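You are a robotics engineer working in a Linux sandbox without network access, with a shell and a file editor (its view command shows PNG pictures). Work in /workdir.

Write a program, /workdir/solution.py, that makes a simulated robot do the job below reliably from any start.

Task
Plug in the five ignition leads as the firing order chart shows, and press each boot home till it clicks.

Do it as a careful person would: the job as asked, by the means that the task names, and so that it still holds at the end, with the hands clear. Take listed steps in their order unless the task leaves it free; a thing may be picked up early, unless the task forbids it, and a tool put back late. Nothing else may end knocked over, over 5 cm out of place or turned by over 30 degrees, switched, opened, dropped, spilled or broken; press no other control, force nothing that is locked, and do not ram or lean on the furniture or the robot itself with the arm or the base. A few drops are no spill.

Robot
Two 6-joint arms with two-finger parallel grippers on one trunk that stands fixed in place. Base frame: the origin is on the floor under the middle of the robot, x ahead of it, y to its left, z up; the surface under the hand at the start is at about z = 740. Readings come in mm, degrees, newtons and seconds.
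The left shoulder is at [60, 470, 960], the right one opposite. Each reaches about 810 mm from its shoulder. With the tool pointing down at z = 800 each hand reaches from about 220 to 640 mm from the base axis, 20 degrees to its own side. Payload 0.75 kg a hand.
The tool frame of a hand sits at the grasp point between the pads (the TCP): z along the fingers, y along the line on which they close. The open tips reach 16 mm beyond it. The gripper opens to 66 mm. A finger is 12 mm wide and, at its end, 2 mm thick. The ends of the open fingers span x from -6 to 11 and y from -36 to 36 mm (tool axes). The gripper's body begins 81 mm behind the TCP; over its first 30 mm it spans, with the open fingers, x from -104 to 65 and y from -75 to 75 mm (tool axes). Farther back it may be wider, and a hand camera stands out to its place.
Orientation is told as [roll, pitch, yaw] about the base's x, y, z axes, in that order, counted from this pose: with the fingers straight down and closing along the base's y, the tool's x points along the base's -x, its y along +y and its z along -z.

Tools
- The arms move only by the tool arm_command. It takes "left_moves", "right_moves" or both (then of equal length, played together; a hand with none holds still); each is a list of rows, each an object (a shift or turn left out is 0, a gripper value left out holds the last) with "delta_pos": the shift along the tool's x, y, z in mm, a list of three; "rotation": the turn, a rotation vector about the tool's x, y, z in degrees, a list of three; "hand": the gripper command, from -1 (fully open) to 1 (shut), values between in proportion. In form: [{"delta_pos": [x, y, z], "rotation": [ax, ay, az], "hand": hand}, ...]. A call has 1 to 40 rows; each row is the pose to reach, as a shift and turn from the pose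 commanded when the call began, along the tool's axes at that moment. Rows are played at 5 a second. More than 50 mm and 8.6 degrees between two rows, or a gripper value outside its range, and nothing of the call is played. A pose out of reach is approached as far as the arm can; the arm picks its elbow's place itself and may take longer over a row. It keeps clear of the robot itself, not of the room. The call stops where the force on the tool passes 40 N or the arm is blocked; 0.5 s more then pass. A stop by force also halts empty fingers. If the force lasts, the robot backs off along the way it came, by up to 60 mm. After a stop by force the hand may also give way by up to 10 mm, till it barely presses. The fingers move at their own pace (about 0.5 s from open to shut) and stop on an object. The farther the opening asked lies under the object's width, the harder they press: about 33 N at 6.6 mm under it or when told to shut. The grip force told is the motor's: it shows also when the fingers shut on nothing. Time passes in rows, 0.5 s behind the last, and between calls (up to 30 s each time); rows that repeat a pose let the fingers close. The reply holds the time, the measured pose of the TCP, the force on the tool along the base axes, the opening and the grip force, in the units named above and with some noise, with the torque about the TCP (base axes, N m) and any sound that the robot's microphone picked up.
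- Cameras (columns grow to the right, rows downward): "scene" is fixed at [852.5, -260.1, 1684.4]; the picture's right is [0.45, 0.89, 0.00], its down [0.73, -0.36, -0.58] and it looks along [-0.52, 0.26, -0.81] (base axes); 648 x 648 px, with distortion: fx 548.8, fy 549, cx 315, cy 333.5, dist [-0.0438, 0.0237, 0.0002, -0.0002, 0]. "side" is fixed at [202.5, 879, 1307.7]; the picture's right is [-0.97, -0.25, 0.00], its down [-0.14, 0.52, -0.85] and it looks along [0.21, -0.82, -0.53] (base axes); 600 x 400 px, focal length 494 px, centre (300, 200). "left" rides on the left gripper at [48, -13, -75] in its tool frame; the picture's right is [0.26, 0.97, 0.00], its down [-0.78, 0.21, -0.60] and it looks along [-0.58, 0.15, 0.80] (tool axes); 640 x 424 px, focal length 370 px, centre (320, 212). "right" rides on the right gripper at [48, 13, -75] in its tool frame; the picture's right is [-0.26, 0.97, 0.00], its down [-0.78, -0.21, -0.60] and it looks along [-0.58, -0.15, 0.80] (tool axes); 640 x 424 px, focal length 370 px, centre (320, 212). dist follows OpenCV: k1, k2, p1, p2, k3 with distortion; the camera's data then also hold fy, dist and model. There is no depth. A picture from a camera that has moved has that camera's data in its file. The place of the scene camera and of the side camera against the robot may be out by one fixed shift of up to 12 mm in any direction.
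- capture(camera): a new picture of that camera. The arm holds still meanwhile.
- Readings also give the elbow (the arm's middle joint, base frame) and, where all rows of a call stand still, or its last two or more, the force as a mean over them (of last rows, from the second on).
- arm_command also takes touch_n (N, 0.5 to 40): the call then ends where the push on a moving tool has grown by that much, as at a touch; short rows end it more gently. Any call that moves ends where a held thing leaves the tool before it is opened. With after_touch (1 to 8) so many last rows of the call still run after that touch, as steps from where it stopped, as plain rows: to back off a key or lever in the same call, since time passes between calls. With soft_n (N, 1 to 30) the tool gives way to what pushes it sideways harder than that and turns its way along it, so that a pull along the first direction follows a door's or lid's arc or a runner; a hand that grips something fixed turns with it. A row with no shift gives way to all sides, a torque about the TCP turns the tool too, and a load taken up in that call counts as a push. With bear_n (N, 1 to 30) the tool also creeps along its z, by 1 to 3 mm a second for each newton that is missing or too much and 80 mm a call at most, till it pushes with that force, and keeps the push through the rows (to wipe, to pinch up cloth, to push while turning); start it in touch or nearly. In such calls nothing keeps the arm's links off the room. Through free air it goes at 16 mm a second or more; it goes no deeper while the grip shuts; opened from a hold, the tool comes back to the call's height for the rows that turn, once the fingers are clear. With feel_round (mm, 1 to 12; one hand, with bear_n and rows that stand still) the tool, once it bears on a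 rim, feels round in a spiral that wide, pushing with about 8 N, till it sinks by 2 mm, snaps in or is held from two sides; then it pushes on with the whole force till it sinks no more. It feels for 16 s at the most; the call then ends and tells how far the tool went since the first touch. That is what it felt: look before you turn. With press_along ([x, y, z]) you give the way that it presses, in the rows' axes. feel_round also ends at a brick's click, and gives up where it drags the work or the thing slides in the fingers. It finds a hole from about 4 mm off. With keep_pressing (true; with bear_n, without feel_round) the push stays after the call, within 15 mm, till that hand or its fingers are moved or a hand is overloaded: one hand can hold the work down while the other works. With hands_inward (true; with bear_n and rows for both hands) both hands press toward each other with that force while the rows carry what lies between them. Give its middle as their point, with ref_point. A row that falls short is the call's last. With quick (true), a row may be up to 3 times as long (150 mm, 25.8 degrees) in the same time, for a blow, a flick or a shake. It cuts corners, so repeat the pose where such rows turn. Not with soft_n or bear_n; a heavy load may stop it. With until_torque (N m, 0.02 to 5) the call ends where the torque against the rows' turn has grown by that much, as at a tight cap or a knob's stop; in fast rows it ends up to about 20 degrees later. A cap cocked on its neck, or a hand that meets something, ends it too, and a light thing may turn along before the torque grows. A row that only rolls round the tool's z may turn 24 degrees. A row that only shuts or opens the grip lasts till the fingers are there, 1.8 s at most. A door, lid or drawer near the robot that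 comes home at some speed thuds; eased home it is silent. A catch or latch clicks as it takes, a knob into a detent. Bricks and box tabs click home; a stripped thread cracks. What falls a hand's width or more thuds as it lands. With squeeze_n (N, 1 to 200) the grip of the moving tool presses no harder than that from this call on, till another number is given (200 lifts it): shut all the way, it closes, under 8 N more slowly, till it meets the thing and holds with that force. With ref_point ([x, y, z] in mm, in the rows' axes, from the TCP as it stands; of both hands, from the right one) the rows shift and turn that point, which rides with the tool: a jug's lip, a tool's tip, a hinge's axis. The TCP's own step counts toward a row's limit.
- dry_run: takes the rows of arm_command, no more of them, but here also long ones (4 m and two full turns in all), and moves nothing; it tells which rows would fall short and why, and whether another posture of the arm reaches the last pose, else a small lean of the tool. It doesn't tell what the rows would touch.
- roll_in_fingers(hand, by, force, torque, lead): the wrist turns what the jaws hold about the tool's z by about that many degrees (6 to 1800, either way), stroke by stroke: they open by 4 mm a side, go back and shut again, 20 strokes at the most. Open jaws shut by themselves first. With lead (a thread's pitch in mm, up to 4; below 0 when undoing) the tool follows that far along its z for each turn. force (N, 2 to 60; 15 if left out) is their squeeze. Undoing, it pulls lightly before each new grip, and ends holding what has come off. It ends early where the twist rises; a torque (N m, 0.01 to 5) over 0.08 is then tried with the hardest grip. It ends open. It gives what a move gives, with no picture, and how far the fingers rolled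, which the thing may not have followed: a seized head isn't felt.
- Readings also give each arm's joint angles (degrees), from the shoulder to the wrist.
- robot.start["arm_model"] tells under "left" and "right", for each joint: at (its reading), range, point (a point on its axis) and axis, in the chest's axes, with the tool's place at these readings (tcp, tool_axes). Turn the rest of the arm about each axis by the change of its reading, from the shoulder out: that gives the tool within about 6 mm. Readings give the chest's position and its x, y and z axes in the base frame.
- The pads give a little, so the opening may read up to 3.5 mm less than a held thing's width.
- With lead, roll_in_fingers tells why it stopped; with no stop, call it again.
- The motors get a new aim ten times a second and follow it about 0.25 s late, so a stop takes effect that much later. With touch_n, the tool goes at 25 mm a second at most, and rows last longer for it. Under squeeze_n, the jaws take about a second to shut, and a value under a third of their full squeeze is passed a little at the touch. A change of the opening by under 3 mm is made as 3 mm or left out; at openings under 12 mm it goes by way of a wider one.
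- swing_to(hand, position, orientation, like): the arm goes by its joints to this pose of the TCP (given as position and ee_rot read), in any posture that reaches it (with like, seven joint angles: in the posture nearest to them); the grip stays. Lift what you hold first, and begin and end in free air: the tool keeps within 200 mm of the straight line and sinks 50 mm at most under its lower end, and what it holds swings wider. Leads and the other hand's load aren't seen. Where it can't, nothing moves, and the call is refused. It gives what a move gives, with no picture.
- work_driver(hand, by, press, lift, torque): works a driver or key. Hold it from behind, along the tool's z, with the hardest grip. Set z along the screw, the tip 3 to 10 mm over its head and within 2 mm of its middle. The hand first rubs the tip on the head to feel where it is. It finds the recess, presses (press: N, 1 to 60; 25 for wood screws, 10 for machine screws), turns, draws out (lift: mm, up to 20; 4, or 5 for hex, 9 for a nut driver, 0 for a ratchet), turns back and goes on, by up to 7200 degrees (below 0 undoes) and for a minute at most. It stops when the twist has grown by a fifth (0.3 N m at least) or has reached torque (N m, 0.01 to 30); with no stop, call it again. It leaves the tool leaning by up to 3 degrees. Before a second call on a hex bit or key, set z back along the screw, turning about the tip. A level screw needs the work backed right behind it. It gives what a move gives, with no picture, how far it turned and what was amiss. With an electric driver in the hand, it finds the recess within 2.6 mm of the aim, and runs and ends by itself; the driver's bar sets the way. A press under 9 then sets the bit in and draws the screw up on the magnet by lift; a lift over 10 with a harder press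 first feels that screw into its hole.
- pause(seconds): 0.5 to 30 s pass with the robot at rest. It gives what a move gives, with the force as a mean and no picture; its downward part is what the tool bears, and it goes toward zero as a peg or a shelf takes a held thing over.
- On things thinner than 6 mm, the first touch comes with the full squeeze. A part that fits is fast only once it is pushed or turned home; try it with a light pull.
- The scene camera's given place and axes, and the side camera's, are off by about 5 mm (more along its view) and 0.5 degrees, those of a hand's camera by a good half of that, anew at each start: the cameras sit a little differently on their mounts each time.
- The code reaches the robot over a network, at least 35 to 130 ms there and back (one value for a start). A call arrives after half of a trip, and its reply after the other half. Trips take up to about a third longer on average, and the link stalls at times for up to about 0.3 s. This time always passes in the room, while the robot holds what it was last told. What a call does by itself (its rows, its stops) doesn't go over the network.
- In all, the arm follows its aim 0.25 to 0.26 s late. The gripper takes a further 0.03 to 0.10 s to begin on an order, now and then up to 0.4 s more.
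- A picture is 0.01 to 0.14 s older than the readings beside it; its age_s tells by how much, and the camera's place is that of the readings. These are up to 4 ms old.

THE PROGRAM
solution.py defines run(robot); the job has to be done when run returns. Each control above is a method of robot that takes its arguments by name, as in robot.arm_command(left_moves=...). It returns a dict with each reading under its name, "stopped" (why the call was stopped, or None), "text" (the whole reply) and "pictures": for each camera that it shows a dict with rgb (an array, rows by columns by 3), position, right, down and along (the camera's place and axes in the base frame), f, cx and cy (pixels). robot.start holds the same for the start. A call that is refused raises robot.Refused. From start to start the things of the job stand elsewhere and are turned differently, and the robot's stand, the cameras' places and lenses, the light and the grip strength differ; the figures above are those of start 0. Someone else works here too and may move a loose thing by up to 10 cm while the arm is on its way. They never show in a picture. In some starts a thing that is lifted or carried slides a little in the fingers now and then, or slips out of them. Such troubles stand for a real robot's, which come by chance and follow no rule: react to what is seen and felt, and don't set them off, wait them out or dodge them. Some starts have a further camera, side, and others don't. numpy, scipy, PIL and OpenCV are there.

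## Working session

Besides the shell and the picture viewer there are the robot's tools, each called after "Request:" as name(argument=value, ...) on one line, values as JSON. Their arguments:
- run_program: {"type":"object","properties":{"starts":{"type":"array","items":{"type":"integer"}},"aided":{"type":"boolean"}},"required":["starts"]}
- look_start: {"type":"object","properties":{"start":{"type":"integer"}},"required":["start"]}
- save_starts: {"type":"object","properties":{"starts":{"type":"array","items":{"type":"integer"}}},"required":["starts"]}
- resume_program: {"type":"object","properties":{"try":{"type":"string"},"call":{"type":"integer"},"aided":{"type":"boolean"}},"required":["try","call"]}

Start 0 reads:
time: 0.0
left_position: [316.7, 158.4, 1068.9]
left_ee_rot: [1.0, 0.8, -0.2]
left_force: [-0.7, -0.4, 0.5]
left_torque: [-0.01, -0.04, 0.04]
left_grip_width: 66.0
left_grip_force: 0.1
left_joint angles: [50.5, 9.7, 0.0, 76.0, 0.0, 95.6, 50.3]
left_elbow: [129.1, 386.1, 1246.0]
right_position: [369.0, -194.5, 999.4]
right_ee_rot: [-1.0, 0.9, 0.2]
right_force: [-0.9, 0.7, -1.5]
right_torque: [0.03, -0.04, 0.02]
right_grip_width: 66.0
right_grip_force: 0.0
right_joint angles: [41.8, 12.2, 0.0, 85.8, -0.1, 83.4, 41.5]
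right_elbow: [151.0, -389.2, 1241.3]
chest position: [-0.1, 0.0, 960.1]
chest axes: [[1.0, 0.0, 0.0], [0.0, 1.0, 0.0], [0.0, 0.0, 1.0]]
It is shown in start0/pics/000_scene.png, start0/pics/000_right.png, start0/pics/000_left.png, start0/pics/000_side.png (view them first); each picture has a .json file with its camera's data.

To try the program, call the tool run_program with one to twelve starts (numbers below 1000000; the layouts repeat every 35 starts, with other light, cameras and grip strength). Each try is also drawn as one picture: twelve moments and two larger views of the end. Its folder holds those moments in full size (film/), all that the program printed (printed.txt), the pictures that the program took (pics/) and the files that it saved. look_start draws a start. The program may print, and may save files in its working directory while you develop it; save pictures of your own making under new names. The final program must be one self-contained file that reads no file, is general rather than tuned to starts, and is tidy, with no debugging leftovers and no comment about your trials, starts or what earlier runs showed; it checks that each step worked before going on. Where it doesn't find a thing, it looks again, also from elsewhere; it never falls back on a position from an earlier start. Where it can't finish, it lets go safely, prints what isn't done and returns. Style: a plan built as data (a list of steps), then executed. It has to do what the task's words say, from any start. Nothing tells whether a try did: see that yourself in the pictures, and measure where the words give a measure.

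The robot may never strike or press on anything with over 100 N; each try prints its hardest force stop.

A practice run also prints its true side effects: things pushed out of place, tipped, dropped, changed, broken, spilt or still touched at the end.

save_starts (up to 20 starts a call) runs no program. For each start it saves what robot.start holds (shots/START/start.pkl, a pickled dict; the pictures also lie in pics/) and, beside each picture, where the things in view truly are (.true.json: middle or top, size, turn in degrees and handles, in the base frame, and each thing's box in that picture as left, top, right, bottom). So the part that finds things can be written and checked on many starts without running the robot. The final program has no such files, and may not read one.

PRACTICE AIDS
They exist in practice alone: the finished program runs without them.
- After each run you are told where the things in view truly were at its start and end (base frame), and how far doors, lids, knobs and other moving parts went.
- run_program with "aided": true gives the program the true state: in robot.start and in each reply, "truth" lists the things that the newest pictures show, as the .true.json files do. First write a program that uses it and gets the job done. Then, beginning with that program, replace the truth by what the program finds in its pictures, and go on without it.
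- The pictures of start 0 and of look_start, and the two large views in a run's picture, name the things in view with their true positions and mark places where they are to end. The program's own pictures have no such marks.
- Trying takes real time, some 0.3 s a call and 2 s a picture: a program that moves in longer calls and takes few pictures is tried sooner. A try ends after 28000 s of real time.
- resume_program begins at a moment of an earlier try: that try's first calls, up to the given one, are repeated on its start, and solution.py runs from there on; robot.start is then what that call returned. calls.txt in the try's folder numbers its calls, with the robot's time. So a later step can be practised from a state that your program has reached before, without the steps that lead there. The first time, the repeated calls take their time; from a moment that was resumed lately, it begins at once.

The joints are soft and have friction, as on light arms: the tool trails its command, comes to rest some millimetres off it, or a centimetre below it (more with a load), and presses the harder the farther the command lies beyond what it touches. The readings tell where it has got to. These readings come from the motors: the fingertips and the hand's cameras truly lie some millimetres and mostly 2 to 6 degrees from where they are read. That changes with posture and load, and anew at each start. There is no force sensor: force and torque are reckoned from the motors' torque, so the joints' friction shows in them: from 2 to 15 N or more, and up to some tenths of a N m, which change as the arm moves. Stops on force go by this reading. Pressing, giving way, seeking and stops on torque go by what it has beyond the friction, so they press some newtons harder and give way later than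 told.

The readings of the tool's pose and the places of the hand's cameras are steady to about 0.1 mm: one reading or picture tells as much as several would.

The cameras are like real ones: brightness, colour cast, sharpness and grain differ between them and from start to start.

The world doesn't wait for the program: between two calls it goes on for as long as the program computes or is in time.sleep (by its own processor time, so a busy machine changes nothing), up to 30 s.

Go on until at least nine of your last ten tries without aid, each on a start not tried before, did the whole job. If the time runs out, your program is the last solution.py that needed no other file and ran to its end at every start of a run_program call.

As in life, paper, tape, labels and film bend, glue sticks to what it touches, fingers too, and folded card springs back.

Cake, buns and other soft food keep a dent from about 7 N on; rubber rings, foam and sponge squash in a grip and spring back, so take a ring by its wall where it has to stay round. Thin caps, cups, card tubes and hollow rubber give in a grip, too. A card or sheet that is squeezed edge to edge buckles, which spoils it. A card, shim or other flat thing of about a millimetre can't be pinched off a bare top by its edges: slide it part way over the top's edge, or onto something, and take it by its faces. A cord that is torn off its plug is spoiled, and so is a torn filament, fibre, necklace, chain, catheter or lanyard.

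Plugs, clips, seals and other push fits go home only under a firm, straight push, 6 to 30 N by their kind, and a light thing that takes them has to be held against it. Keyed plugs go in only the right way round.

```bash
cd /workdir; ls -laR . | head -60; cat start0/pics/*.json; nproc; free -g; python3 -c "import cv2, scipy, numpy; print(cv2.__version__, scipy.__version__, numpy.__version__)"
```

```text
.:
total 16
drwxr-xr-x  4 agent agent 4096 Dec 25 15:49 .
drwxr-xr-x 22 root  root  4096 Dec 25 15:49 ..
drwxr-xr-x  2 agent agent 4096 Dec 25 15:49 pics
drwxr-xr-x  3 agent agent 4096 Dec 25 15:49 start0

./pics:
total 8
drwxr-xr-x 2 agent agent 4096 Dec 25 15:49 .
drwxr-xr-x 4 agent agent 4096 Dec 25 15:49 ..

./start0:
total 12
drwxr-xr-x 3 agent agent 4096 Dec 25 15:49 .
drwxr-xr-x 4 agent agent 4096 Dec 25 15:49 ..
drwxr-xr-x 2 agent agent 4096 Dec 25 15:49 pics

./start0/pics:
total 1652
drwxr-xr-x 2 agent agent   4096 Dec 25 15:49 .
drwxr-xr-x 3 agent agent   4096 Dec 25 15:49 ..
-rw-r--r-- 1 agent agent    196 Jan  1  1970 000_left.json
-rw-r--r-- 1 agent agent 349082 Jan  1  1970 000_left.png
-rw-r--r-- 1 agent agent    199 Jan  1  1970 000_right.json
-rw-r--r-- 1 agent agent 313982 Jan  1  1970 000_right.png
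-rw-r--r-- 1 agent agent    275 Jan  1  1970 000_scene.json
-rw-r--r-- 1 agent agent 583457 Jan  1  1970 000_scene.png
-rw-r--r-- 1 agent agent    196 Jan  1  1970 000_side.json
-rw-r--r-- 1 agent agent 411979 Jan  1  1970 000_side.png
{"position": [269.1, 144.5, 1143.4], "right": [-0.2512, 0.9677, 0.0206], "down": [0.7847, 0.1912, 0.5897], "along": [0.5668, 0.1643, -0.8074], "f": 370.1, "cx": 320.0, "cy": 212.0, "age_s": 0.046}{"position": [321.9, -181.0, 1074.8], "right": [0.2526, 0.9673, -0.0207], "down": [0.7861, -0.1928, 0.5874], "along": [0.5642, -0.1646, -0.8091], "f": 370.1, "cx": 320.0, "cy": 212.0, "age_s": 0.022}{"position": [852.5, -260.1, 1684.4], "right": [0.4478, 0.8941, 0.0], "down": [0.7282, -0.3647, -0.5803], "along": [-0.5189, 0.2599, -0.8144], "f": 548.8, "cx": 315.0, "cy": 333.5, "fy": 549.0, "dist": [-0.0438, 0.0237, 0.0002, -0.0002, 0], "model": "radial", "age_s": 0.098}{"position": [202.5, 879.0, 1307.7], "right": [-0.9675, -0.253, 0.0], "down": [-0.1352, 0.5171, -0.8452], "along": [0.2139, -0.8177, -0.5345], "f": 493.5, "cx": 300.0, "cy": 200.0, "age_s": 0.088}2
               total        used        free      shared  buff/cache   available
Mem:               3           0           3           0           0           3
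Swap:              0           0           0
4.12.0 1.16.1 2.3.5
```

View /workdir/start0/pics/000_scene.png

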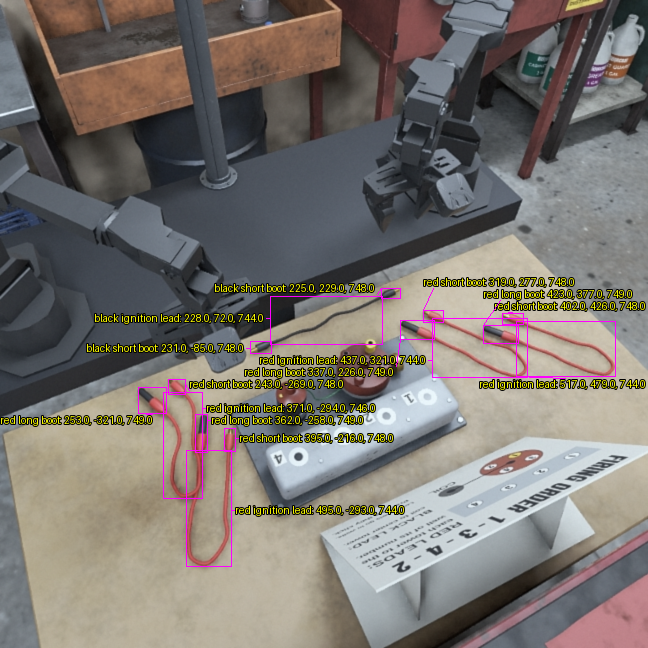

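View /workdir/start0/pics/000_right.png

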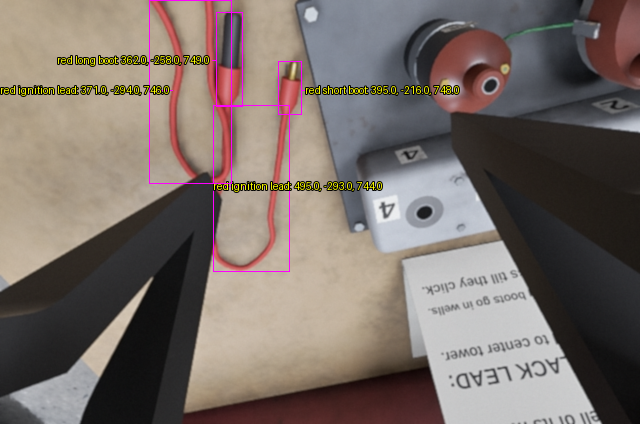

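View /workdir/start0/pics/000_left.png

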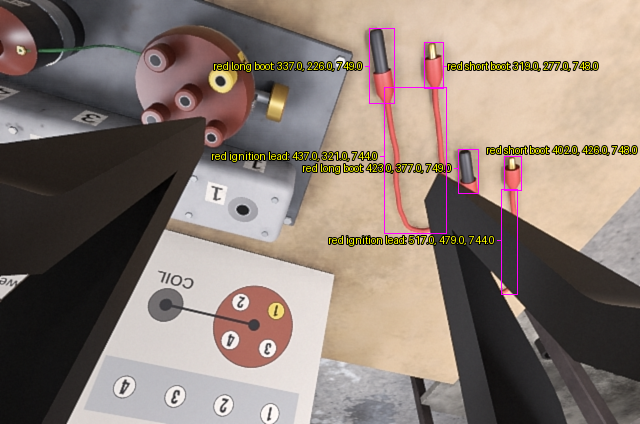

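View /workdir/start0/pics/000_side.png

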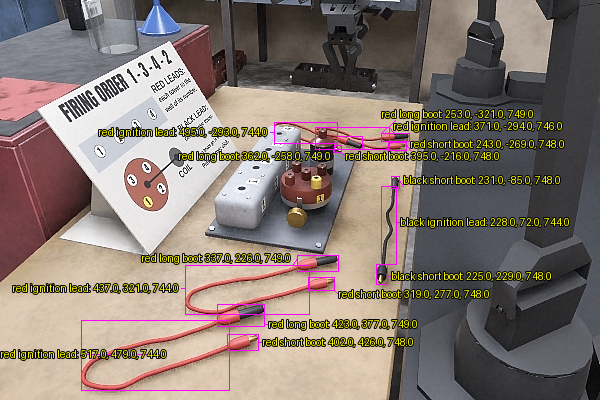

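Request:
save_starts(starts=[0,1,2,3,4,5,6,7,8,9,10,11,12,13,14,15,16,17,18,19])

```text
shots/0: start.pkl, pics/000_scene.true.json, pics/000_right.true.json, pics/000_left.true.json, pics/000_side.true.json
shots/1: start.pkl, pics/000_scene.true.json, pics/000_right.true.json, pics/000_left.true.json, pics/000_side.true.json
shots/2: start.pkl, pics/000_scene.true.json, pics/000_right.true.json, pics/000_left.true.json, pics/000_side.true.json
shots/3: start.pkl, pics/000_scene.true.json, pics/000_right.true.json, pics/000_left.true.json, pics/000_side.true.json
shots/4: start.pkl, pics/000_scene.true.json, pics/000_right.true.json, pics/000_left.true.json, pics/000_side.true.json
shots/5: start.pkl, pics/000_scene.true.json, pics/000_right.true.json, pics/000_left.true.json, pics/000_side.true.json
shots/6: start.pkl, pics/000_scene.true.json, pics/000_right.true.json, pics/000_left.true.json, pics/000_side.true.json
shots/7: start.pkl, pics/000_scene.true.json, pics/000_right.true.json, pics/000_left.true.json, pics/000_side.true.json
shots/8: start.pkl, pics/000_scene.true.json, pics/000_right.true.json, pics/000_left.true.json, pics/000_side.true.json
shots/9: start.pkl, pics/000_scene.true.json, pics/000_right.true.json, pics/000_left.true.json, pics/000_side.true.json
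shots/10: start.pkl, pics/000_scene.true.json, pics/000_right.true.json, pics/000_left.true.json, pics/000_side.true.json
shots/11: start.pkl, pics/000_scene.true.json, pics/000_right.true.json, pics/000_left.true.json, pics/000_side.true.json
shots/12: start.pkl, pics/000_scene.true.json, pics/000_right.true.json, pics/000_left.true.json, pics/000_side.true.json
shots/13: start.pkl, pics/000_scene.true.json, pics/000_right.true.json, pics/000_left.true.json, pics/000_side.true.json
shots/14: start.pkl, pics/000_scene.true.json, pics/000_right.true.json, pics/000_left.true.json, pics/000_side.true.json
shots/15: start.pkl, pics/000_scene.true.json, pics/000_right.true.json, pics/000_left.true.json, pics/000_side.true.json
shots/16: start.pkl, pics/000_scene.true.json, pics/000_right.true.json, pics/000_left.true.json, pics/000_side.true.json
shots/17: start.pkl, pics/000_scene.true.json, pics/000_right.true.json, pics/000_left.true.json, pics/000_side.true.json
shots/18: start.pkl, pics/000_scene.true.json, pics/000_right.true.json, pics/000_left.true.json, pics/000_side.true.json
shots/19: start.pkl, pics/000_scene.true.json, pics/000_right.true.json, pics/000_left.true.json, pics/000_side.true.json
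```

Request:
save_starts(starts=[20,21,22,23,24,25,26,27,28,29,30,31,32,33,34,35,36,37,38,39])

```text
shots/20: start.pkl, pics/000_scene.true.json, pics/000_right.true.json, pics/000_left.true.json, pics/000_side.true.json
shots/21: start.pkl, pics/000_scene.true.json, pics/000_right.true.json, pics/000_left.true.json, pics/000_side.true.json
shots/22: start.pkl, pics/000_scene.true.json, pics/000_right.true.json, pics/000_left.true.json, pics/000_side.true.json
shots/23: start.pkl, pics/000_scene.true.json, pics/000_right.true.json, pics/000_left.true.json, pics/000_side.true.json
shots/24: start.pkl, pics/000_scene.true.json, pics/000_right.true.json, pics/000_left.true.json, pics/000_side.true.json
shots/25: start.pkl, pics/000_scene.true.json, pics/000_right.true.json, pics/000_left.true.json, pics/000_side.true.json
shots/26: start.pkl, pics/000_scene.true.json, pics/000_right.true.json, pics/000_left.true.json, pics/000_side.true.json
shots/27: start.pkl, pics/000_scene.true.json, pics/000_right.true.json, pics/000_left.true.json, pics/000_side.true.json
shots/28: start.pkl, pics/000_scene.true.json, pics/000_right.true.json, pics/000_left.true.json, pics/000_side.true.json
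shots/29: start.pkl, pics/000_scene.true.json, pics/000_right.true.json, pics/000_left.true.json, pics/000_side.true.json
shots/30: start.pkl, pics/000_scene.true.json, pics/000_right.true.json, pics/000_left.true.json, pics/000_side.true.json
shots/31: start.pkl, pics/000_scene.true.json, pics/000_right.true.json, pics/000_left.true.json, pics/000_side.true.json
shots/32: start.pkl, pics/000_scene.true.json, pics/000_right.true.json, pics/000_left.true.json, pics/000_side.true.json
shots/33: start.pkl, pics/000_scene.true.json, pics/000_right.true.json, pics/000_left.true.json, pics/000_side.true.json
shots/34: start.pkl, pics/000_scene.true.json, pics/000_right.true.json, pics/000_left.true.json, pics/000_side.true.json
shots/35: start.pkl, pics/000_scene.true.json, pics/000_right.true.json, pics/000_left.true.json, pics/000_side.true.json
shots/36: start.pkl, pics/000_scene.true.json, pics/000_right.true.json, pics/000_left.true.json, pics/000_side.true.json
shots/37: start.pkl, pics/000_scene.true.json, pics/000_right.true.json, pics/000_left.true.json, pics/000_side.true.json
shots/38: start.pkl, pics/000_scene.true.json, pics/000_right.true.json, pics/000_left.true.json, pics/000_side.true.json
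shots/39: start.pkl, pics/000_scene.true.json, pics/000_right.true.json, pics/000_left.true.json, pics/000_side.true.json
```

```bash
cd /workdir; ls shots/0 shots/0/pics; cat shots/0/pics/000_scene.true.json; echo; python3 -c "
import pickle
s=pickle.load(open('shots/0/start.pkl','rb'))
for k,v in s.items():
    if k=='pictures':
        for c,p in v.items(): print(c,{a:(b if a!='rgb' else b.shape) for a,b in p.items()})
    else: print(k,':',v)
"
```

```text
shots/0:
pics
start.pkl

shots/0/pics:
000_left.json
000_left.png
000_left.true.json
000_right.json
000_right.png
000_right.true.json
000_scene.json
000_scene.png
000_scene.true.json
000_side.json
000_side.png
000_side.true.json
{"time_s": 0.0, "things": [{"name": "red ignition lead", "centre": [517.0, 479.0, 744.0], "corners": [[581.0, 541.0, 743.0], [418.0, 438.0, 748.0], [451.0, 398.0, 749.0], [597.0, 510.0, 743.0]], "top_z": 749.0, "box": [516, 321, 615, 376]}, {"name": "red short boot", "centre": [402.0, 426.0, 748.0], "size": [17.0, 17.0, 44.0], "yaw": 126.0, "tilt": 90, "foot_top_z": [737.0, 759.0], "box": [502, 313, 523, 324]}, {"name": "red long boot", "centre": [423.0, 377.0, 749.0], "size": [19.0, 19.0, 72.0], "yaw": 126.0, "tilt": 90, "foot_top_z": [736.0, 761.0], "box": [483, 325, 518, 343]}, {"name": "red ignition lead", "centre": [437.0, 321.0, 744.0], "corners": [[506.0, 378.0, 743.0], [336.0, 287.0, 748.0], [365.0, 245.0, 749.0], [519.0, 346.0, 743.0]], "top_z": 749.0, "box": [432, 318, 527, 377]}, {"name": "red short boot", "centre": [319.0, 277.0, 748.0], "size": [17.0, 17.0, 44.0], "yaw": 122.0, "tilt": 90, "foot_top_z": [737.0, 759.0], "box": [423, 310, 443, 322]}, {"name": "red long boot", "centre": [337.0, 226.0, 749.0], "size": [19.0, 19.0, 72.0], "yaw": 122.0, "tilt": 90, "foot_top_z": [736.0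, 761.0], "box": [400, 320, 434, 339]}, {"name": "red ignition lead", "centre": [495.0, -293.0, 744.0], "corners": [[413.0, -224.0, 748.0], [392.0, -272.0, 748.0], [560.0, -349.0, 743.0], [580.0, -321.0, 743.0]], "top_z": 748.0, "box": [186, 450, 231, 566]}, {"name": "red short boot", "centre": [395.0, -216.0, 748.0], "size": [17.0, 17.0, 44.0], "yaw": 65.0, "tilt": 90, "foot_top_z": [737.0, 759.0], "box": [224, 428, 235, 451]}, {"name": "red long boot", "centre": [362.0, -258.0, 749.0], "size": [19.0, 19.0, 72.0], "yaw": 65.0, "tilt": 90, "foot_top_z": [736.0, 761.0], "box": [195, 414, 207, 452]}, {"name": "red ignition lead", "centre": [371.0, -294.0, 746.0], "corners": [[261.0, -261.0, 748.0], [284.0, -308.0, 749.0], [456.0, -329.0, 746.0], [458.0, -300.0, 750.0]], "top_z": 752.0, "box": [163, 392, 202, 498]}, {"name": "red short boot", "centre": [243.0, -269.0, 748.0], "size": [17.0, 17.0, 44.0], "yaw": 113.0, "tilt": 90, "foot_top_z": [737.0, 759.0], "box": [168, 379, 185, 394]}, {"name": "red long boot", "centre": [253.0, -321.0, 749.0], "size": [19.0, 19.0, 72.0], "yaw": 113.0, "tilt": 90, "foot_top_z": [736.0, 761.0], "box": [138, 387, 166, 413]}, {"name": "black ignition lead", "centre": [228.0, 72.0, 744.0], "corners": [[225.0, 209.0, 748.0], [225.0, 209.0, 748.0], [230.0, -65.0, 748.0], [230.0, -65.0, 748.0]], "top_z": 748.0, "box": [270, 296, 382, 344]}, {"name": "black short boot", "centre": [225.0, 229.0, 748.0], "size": [17.0, 17.0, 44.0], "yaw": 1.0, "tilt": 90, "foot_top_z": [737.0, 759.0], "box": [381, 288, 400, 298]}, {"name": "black short boot", "centre": [231.0, -85.0, 748.0], "size": [17.0, 17.0, 44.0], "yaw": -179.0, "tilt": 90, "foot_top_z": [737.0, 759.0], "box": [250, 341, 271, 353]}]}
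stopped : None
text : time: 0.0
left_position: [316.7, 158.4, 1068.9]
left_ee_rot: [1.0, 0.8, -0.2]
left_force: [-0.7, -0.4, 0.5]
left_torque: [-0.01, -0.04, 0.04]
left_grip_width: 66.0
left_grip_force: 0.1
left_joint angles: [50.5, 9.7, 0.0, 76.0, 0.0, 95.6, 50.3]
left_elbow: [129.1, 386.1, 1246.0]
right_position: [369.0, -194.5, 999.4]
right_ee_rot: [-1.0, 0.9, 0.2]
right_force: [-0.9, 0.7, -1.5]
right_torque: [0.03, -0.04, 0.02]
right_grip_width: 66.0
right_grip_force: 0.0
right_joint angles: [41.8, 12.2, 0.0, 85.8, -0.1, 83.4, 41.5]
right_elbow: [151.0, -389.2, 1241.3]
chest position: [-0.1, 0.0, 960.1]
chest axes: [[1.0, 0.0, 0.0], [0.0, 1.0, 0.0], [0.0, 0.0, 1.0]]
time : 0.0
left_position : [316.7, 158.4, 1068.9]
left_ee_rot : [1.0, 0.8, -0.2]
left_force : [-0.7, -0.4, 0.5]
left_torque : [-0.01, -0.04, 0.04]
left_grip_width : 66.0
left_grip_force : 0.1
left_joint angles : [50.5, 9.7, 0.0, 76.0, 0.0, 95.6, 50.3]
left_elbow : [129.1, 386.1, 1246.0]
right_position : [369.0, -194.5, 999.4]
right_ee_rot : [-1.0, 0.9, 0.2]
right_force : [-0.9, 0.7, -1.5]
right_torque : [0.03, -0.04, 0.02]
right_grip_width : 66.0
right_grip_force : 0.0
right_joint angles : [41.8, 12.2, 0.0, 85.8, -0.1, 83.4, 41.5]
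right_elbow : [151.0, -389.2, 1241.3]
chest position : [-0.1, 0.0, 960.1]
chest axes : [[1.0, 0.0, 0.0], [0.0, 1.0, 0.0], [0.0, 0.0, 1.0]]
scene {'position': array([ 852.5, -260.1, 1684.4]), 'right': array([0.4478, 0.8941, 0.    ]), 'down': array([ 0.7282, -0.3647, -0.5803]), 'along': array([-0.5189,  0.2599, -0.8144]), 'f': 548.8, 'cx': 315.0, 'cy': 333.5, 'fy': 549.0, 'dist': array([-0.0438,  0.0237,  0.0002, -0.0002,  0.    ]), 'model': 'radial', 'age_s': 0.098, 'rgb': (648, 648, 3)}
right {'position': array([ 321.9, -181. , 1074.8]), 'right': array([ 0.2526,  0.9673, -0.0207]), 'down': array([ 0.7861, -0.1928,  0.5874]), 'along': array([ 0.5642, -0.1646, -0.8091]), 'f': 370.1, 'cx': 320.0, 'cy': 212.0, 'age_s': 0.022, 'rgb': (424, 640, 3)}
left {'position': array([ 269.1,  144.5, 1143.4]), 'right': array([-0.2512,  0.9677,  0.0206]), 'down': array([0.7847, 0.1912, 0.5897]), 'along': array([ 0.5668,  0.1643, -0.8074]), 'f': 370.1, 'cx': 320.0, 'cy': 212.0, 'age_s': 0.046, 'rgb': (424, 640, 3)}
side {'position': array([ 202.5,  879. , 1307.7]), 'right': array([-0.9675, -0.253 ,  0.    ]), 'down': array([-0.1352,  0.5171, -0.8452]), 'along': array([ 0.2139, -0.8177, -0.5345]), 'f': 493.5, 'cx': 300.0, 'cy': 200.0, 'age_s': 0.088, 'rgb': (400, 600, 3)}
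arm_model : {'left': {'at': [50.53, 9.66, 0.0, 76.02, -0.03, 95.61, 50.26], 'range': [[-175.0, 175.0], [-104.0, 70.0], [0.0, 0.0], [2.0, 178.0], [-175.0, 175.0], [-105.0, 126.0], [-175.0, 175.0]], 'point': [[60.0, 470.0, -48.0], [60.0, 470.0, 0.0], [60.0, 470.0, 0.0], [129.3, 385.8, 285.8], [256.1, 231.9, 300.9], [319.4, 154.9, 308.4], [318.0, 156.7, 203.7]], 'axis': [[0.0, 0.0, -1.0], [0.772, 0.6356, 0.0], [0.0, 0.0, 0.0], [0.772, 0.6356, 0.0], [-0.6338, 0.7698, -0.0755], [0.772, 0.6356, 0.0004], [0.0139, -0.0176, 0.9998]], 'slides': [False, False, False, False, False, False, False], 'tcp': [316.7, 158.4, 108.7], 'tool_axes': [[-0.9999, 0.0038, 0.0132], [0.004, 0.9998, 0.0175], [-0.0131, 0.0176, -0.9998]]}, 'right': {'at': [41.77, 12.16, 0.0, 85.79, -0.09, 83.43, 41.49], 'range': [[-175.0, 175.0], [-104.0, 70.0], [0.0, 0.0], [2.0, 178.0], [-175.0, 175.0], [-105.0, 126.0], [-175.0, 175.0]], 'point': [[60.0, -470.0, -48.1], [60.0, -470.0, 0.0], [60.0, -470.0, 0.0], [150.6, -389.1, 280.7], [298.3, -257.2, 253.0], [372.2, -191.2, 239.2], [370.4, -193.0, 134.5]], 'axis': [[0.0, 0.0, 1.0], [-0.6661, 0.7458, 0.0], [0.0, 0.0, 0.0], [-0.6661, 0.7458, 0.0], [0.7387, 0.6597, -0.1383], [-0.6663, 0.7457, -0.0015], [-0.0169, -0.0172, -0.9997]], 'slides': [False, False, False, False, False, False, False], 'tcp': [368.9, -194.6, 39.5], 'tool_axes': [[-0.9999, -0.0042, 0.0162], [-0.0045, 0.9998, -0.0171], [-0.0161, -0.0172, -0.9997]]}}
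```

```bash
cd /workdir; mkdir -p v dev; python3 -c "
import pickle, numpy as np, cv2
for g in range(5):
    ims=[]
    for i in range(g*8,g*8+8):
        s=pickle.load(open(f'shots/{i}/start.pkl','rb'))
        im=s['pictures']['scene']['rgb'].copy()
        print(i, im.shape, list(s['pictures']), s['pictures']['scene']['position'], s['pictures']['scene']['along'], s['pictures']['scene']['f'], s['left_position'], s['right_position'], s['chest position'])
        im=cv2.resize(im,(500,500),interpolation=cv2.INTER_AREA)
        cv2.putText(im,str(i),(10,30),0,1,(255,255,0),2)
        ims.append(im)
    M=np.vstack([np.hstack(ims[:4]),np.hstack(ims[4:])])
    cv2.imwrite(f'v/sc{g}.png',M[...,::-1])
"
```

```text
0 (648, 648, 3) ['scene', 'right', 'left', 'side'] [ 852.5 -260.1 1684.4] [-0.5189  0.2599 -0.8144] 548.8 [316.7, 158.4, 1068.9] [369.0, -194.5, 999.4] [-0.1, 0.0, 960.1]
1 (648, 648, 3) ['scene', 'right', 'left', 'side'] [ 876.4  524.7 1568.8] [-0.4806 -0.4831 -0.7319] 620.6 [330.7, 123.6, 999.5] [364.7, -202.6, 1024.2] [0.0, -0.1, 960.0]
2 (648, 648, 3) ['scene', 'right', 'left', 'side'] [ 264.1 -575.3 1663.3] [ 0.1835  0.5002 -0.8462] 564.3 [331.9, 122.2, 1025.2] [264.5, -117.4, 1092.4] [-0.0, 0.2, 960.0]
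3 (648, 648, 3) ['scene', 'right', 'left', 'side'] [ 101.4  868.8 1460.1] [ 0.3423 -0.6778 -0.6507] 661.3 [305.6, 178.0, 1070.3] [342.9, -77.9, 998.5] [0.1, -0.1, 960.0]
4 (648, 648, 3) ['scene', 'right', 'left', 'side'] [ 786.6 -451.7 1634.4] [-0.4591  0.4546 -0.7633] 613.7 [361.5, 210.0, 1024.6] [333.6, -114.5, 1000.0] [0.1, 0.1, 960.1]
5 (648, 648, 3) ['scene', 'right', 'left', 'side'] [ 273.1  858.2 1500. ] [ 0.1215 -0.6822 -0.721 ] 620.1 [293.3, 199.3, 1115.7] [349.9, -29.7, 997.5] [0.1, -0.2, 959.7]
6 (648, 648, 3) ['scene', 'right', 'left', 'side'] [1165.4  -30.4 1412. ] [-0.8589  0.029  -0.5113] 554.8 [310.4, 169.9, 1048.3] [322.0, -143.8, 1034.2] [0.0, -0.1, 960.0]
7 (648, 648, 3) ['scene', 'right', 'left', 'side'] [1372.2  215.  1815.1] [-0.7003 -0.1807 -0.6905] 747.9 [328.6, 130.3, 999.4] [356.3, -218.0, 1050.2] [-0.0, -0.1, 959.9]
8 (648, 648, 3) ['scene', 'right', 'left', 'side'] [1103.7  -32.4 1490.9] [-0.8019  0.0896 -0.5907] 555.6 [378.9, 240.5, 1056.1] [341.9, -83.5, 998.9] [0.1, -0.0, 960.0]
9 (648, 648, 3) ['scene', 'right', 'left', 'side'] [1098.9 -286.5 1556.5] [-0.691   0.2168 -0.6896] 584.3 [344.2, 75.3, 998.1] [316.6, -157.1, 1078.1] [0.0, 0.1, 959.8]
10 (648, 648, 3) ['scene', 'right', 'left', 'side'] [-114.6 -654.5 1960.1] [ 0.2883  0.4259 -0.8576] 835.8 [337.3, 106.5, 1026.7] [339.8, -243.1, 1048.8] [-0.0, 0.0, 960.0]
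11 (648, 648, 3) ['scene', 'right', 'left', 'side'] [ 496.7  576.8 1654.4] [-0.1097 -0.5513 -0.8271] 550.7 [280.3, 71.8, 1076.4] [308.7, -173.0, 1066.5] [0.1, 0.0, 960.1]
12 (648, 648, 3) ['scene', 'right', 'left', 'side'] [ 761.2  540.8 1568.9] [-0.3822 -0.547  -0.7448] 626.7 [346.1, 70.7, 1023.1] [412.3, -326.1, 1059.4] [-0.0, 0.0, 960.1]
13 (648, 648, 3) ['scene', 'right', 'left', 'side'] [    4.4 -1115.7  1544.3] [ 0.3187  0.7393 -0.5931] 835.8 [284.0, 54.1, 1056.8] [349.4, -310.8, 1048.8] [-0.0, 0.0, 960.0]
14 (648, 648, 3) ['scene', 'right', 'left', 'side'] [ 840.8  590.6 1983.8] [-0.3525 -0.3988 -0.8466] 835.8 [336.5, 106.8, 1045.5] [291.5, -201.0, 1111.3] [0.1, -0.1, 959.9]
15 (648, 648, 3) ['scene', 'right', 'left', 'side'] [  66.   771.7 1114.8] [ 0.4506 -0.8371 -0.3103] 828.1 [342.6, 84.1, 1036.7] [399.3, -239.3, 999.9] [0.0, -0.1, 959.9]
16 (648, 648, 3) ['scene', 'right', 'left', 'side'] [1215.3  338.4 1866.8] [-0.6397 -0.2544 -0.7253] 737.1 [372.5, 190.0, 1019.9] [377.2, -178.6, 999.6] [0.1, 0.1, 960.1]
17 (648, 648, 3) ['scene', 'right', 'left', 'side'] [ 923.3 -422.3 1623.6] [-0.5108  0.3819 -0.7703] 593.8 [312.0, 166.6, 1057.7] [329.2, -128.1, 1048.9] [-0.1, -0.1, 959.9]
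18 (648, 648, 3) ['scene', 'right', 'left', 'side'] [ 193.9 -746.7 1556.8] [ 0.1665  0.6066 -0.7774] 619.1 [344.6, 77.9, 1022.1] [320.2, -148.7, 1050.0] [-0.2, -0.0, 960.0]
19 (648, 648, 3) ['scene', 'right', 'left', 'side'] [  41.9  827.4 1264.8] [ 0.3763 -0.7579 -0.533 ] 835.8 [328.4, 130.6, 1051.5] [261.1, -124.0, 1067.8] [0.1, -0.2, 959.9]
20 (648, 648, 3) ['scene', 'right', 'left', 'side'] [ 766.7  678.8 1413.2] [-0.5306 -0.552  -0.6433] 614.4 [381.3, 241.8, 1057.1] [346.9, -58.0, 997.8] [-0.1, 0.0, 960.0]
21 (648, 648, 3) ['scene', 'right', 'left', 'side'] [ 159.9  859.5 1398.5] [ 0.2524 -0.6992 -0.6689] 794.8 [318.0, 155.6, 1055.3] [330.1, -124.6, 1000.4] [0.0, -0.0, 959.9]
22 (648, 648, 3) ['scene', 'right', 'left', 'side'] [ 940.5   32.1 1670.5] [-0.5865  0.0164 -0.8098] 542.6 [397.8, 283.6, 1058.8] [275.7, -85.7, 1061.2] [-0.1, -0.1, 960.1]
23 (648, 648, 3) ['scene', 'right', 'left', 'side'] [ 699.6  790.4 1851.8] [-0.2775 -0.5747 -0.7698] 818.8 [336.6, 107.6, 1025.3] [317.1, -155.7, 1030.4] [0.1, -0.1, 960.0]
24 (648, 648, 3) ['scene', 'right', 'left', 'side'] [ 508.   796.1 1505.2] [-0.1702 -0.6842 -0.7092] 626.0 [315.1, 162.2, 1090.0] [327.8, -131.6, 1048.8] [0.0, -0.1, 959.9]
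25 (648, 648, 3) ['scene', 'right', 'left', 'side'] [   69.  -1039.   1637.2] [ 0.2513  0.7271 -0.6388] 835.8 [338.0, 103.7, 1027.5] [348.8, -230.8, 1084.4] [0.0, -0.0, 960.1]
26 (648, 648, 3) ['scene', 'right', 'left', 'side'] [1057.2 -222.3 1583.4] [-0.666   0.1972 -0.7194] 554.2 [329.9, 127.1, 999.8] [315.9, -159.5, 1028.0] [-0.1, -0.1, 960.0]
27 (648, 648, 3) ['scene', 'right', 'left', 'side'] [ 996.5  391.5 1556.2] [-0.5893 -0.3512 -0.7276] 560.5 [332.0, 121.7, 999.7] [315.3, -159.6, 1034.8] [-0.1, -0.2, 960.0]
28 (648, 648, 3) ['scene', 'right', 'left', 'side'] [ 231.4  834.5 1541. ] [ 0.1908 -0.6653 -0.7218] 598.4 [384.5, 299.3, 1060.5] [345.1, -66.7, 998.1] [-0.0, -0.1, 959.9]
29 (648, 648, 3) ['scene', 'right', 'left', 'side'] [ 261.1  828.7 1511.1] [ 0.1873 -0.6763 -0.7125] 653.0 [294.4, 198.5, 1126.6] [341.5, -87.3, 1036.7] [0.0, 0.1, 960.1]
30 (648, 648, 3) ['scene', 'right', 'left', 'side'] [ 913.8 -469.7 1623. ] [-0.48    0.4002 -0.7807] 607.9 [312.2, 167.6, 1056.4] [337.6, -101.4, 1033.8] [0.1, -0.0, 959.9]
31 (648, 648, 3) ['scene', 'right', 'left', 'side'] [ 987.6   38.7 1681.1] [-0.5895 -0.0842 -0.8033] 555.6 [280.3, 73.9, 1044.0] [313.7, -163.6, 1033.3] [0.0, -0.0, 960.1]
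32 (648, 648, 3) ['scene', 'right', 'left', 'side'] [1019.1  319.8 1578.5] [-0.6544 -0.2781 -0.7031] 592.3 [314.7, 161.9, 1041.7] [375.8, -180.0, 999.9] [0.1, -0.0, 960.1]
33 (648, 648, 3) ['scene', 'right', 'left', 'side'] [1010.9  327.6 1510. ] [-0.6445 -0.3758 -0.6659] 618.3 [288.0, 24.7, 1049.2] [366.8, -296.0, 1051.0] [-0.0, 0.1, 960.0]
34 (648, 648, 3) ['scene', 'right', 'left', 'side'] [ 872.2  538.  1628.5] [-0.4818 -0.4168 -0.7708] 632.6 [273.4, 95.6, 1074.4] [334.7, -112.2, 1028.7] [-0.2, 0.1, 960.1]
35 (648, 648, 3) ['scene', 'right', 'left', 'side'] [ 944.9  139.  1682.7] [-0.563  -0.1233 -0.8172] 565.6 [259.6, 129.9, 1093.3] [267.1, -111.2, 1065.7] [-0.2, 0.1, 960.0]
36 (648, 648, 3) ['scene', 'right', 'left', 'side'] [ 902.2 -315.8 1705.6] [-0.5075  0.2374 -0.8283] 580.5 [340.2, 95.2, 1034.5] [375.6, -180.7, 999.7] [0.1, 0.0, 960.0]
37 (648, 648, 3) ['scene', 'right', 'left', 'side'] [ 953.1  563.8 1460.6] [-0.5351 -0.5381 -0.6513] 590.1 [341.6, 89.7, 998.4] [401.4, -278.6, 1036.0] [0.0, -0.1, 959.9]
38 (648, 648, 3) ['scene', 'right', 'left', 'side'] [ 737.9  850.8 1503.1] [-0.359  -0.6236 -0.6944] 627.6 [426.1, 335.1, 1055.1] [339.6, -92.0, 998.4] [0.0, -0.3, 960.0]
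39 (648, 648, 3) ['scene', 'right', 'left', 'side'] [  83.7  790.6 1409.7] [ 0.3334 -0.6652 -0.668 ] 804.5 [352.4, 225.1, 1052.0] [336.2, -107.1, 1032.2] [0.0, -0.0, 959.9]
```

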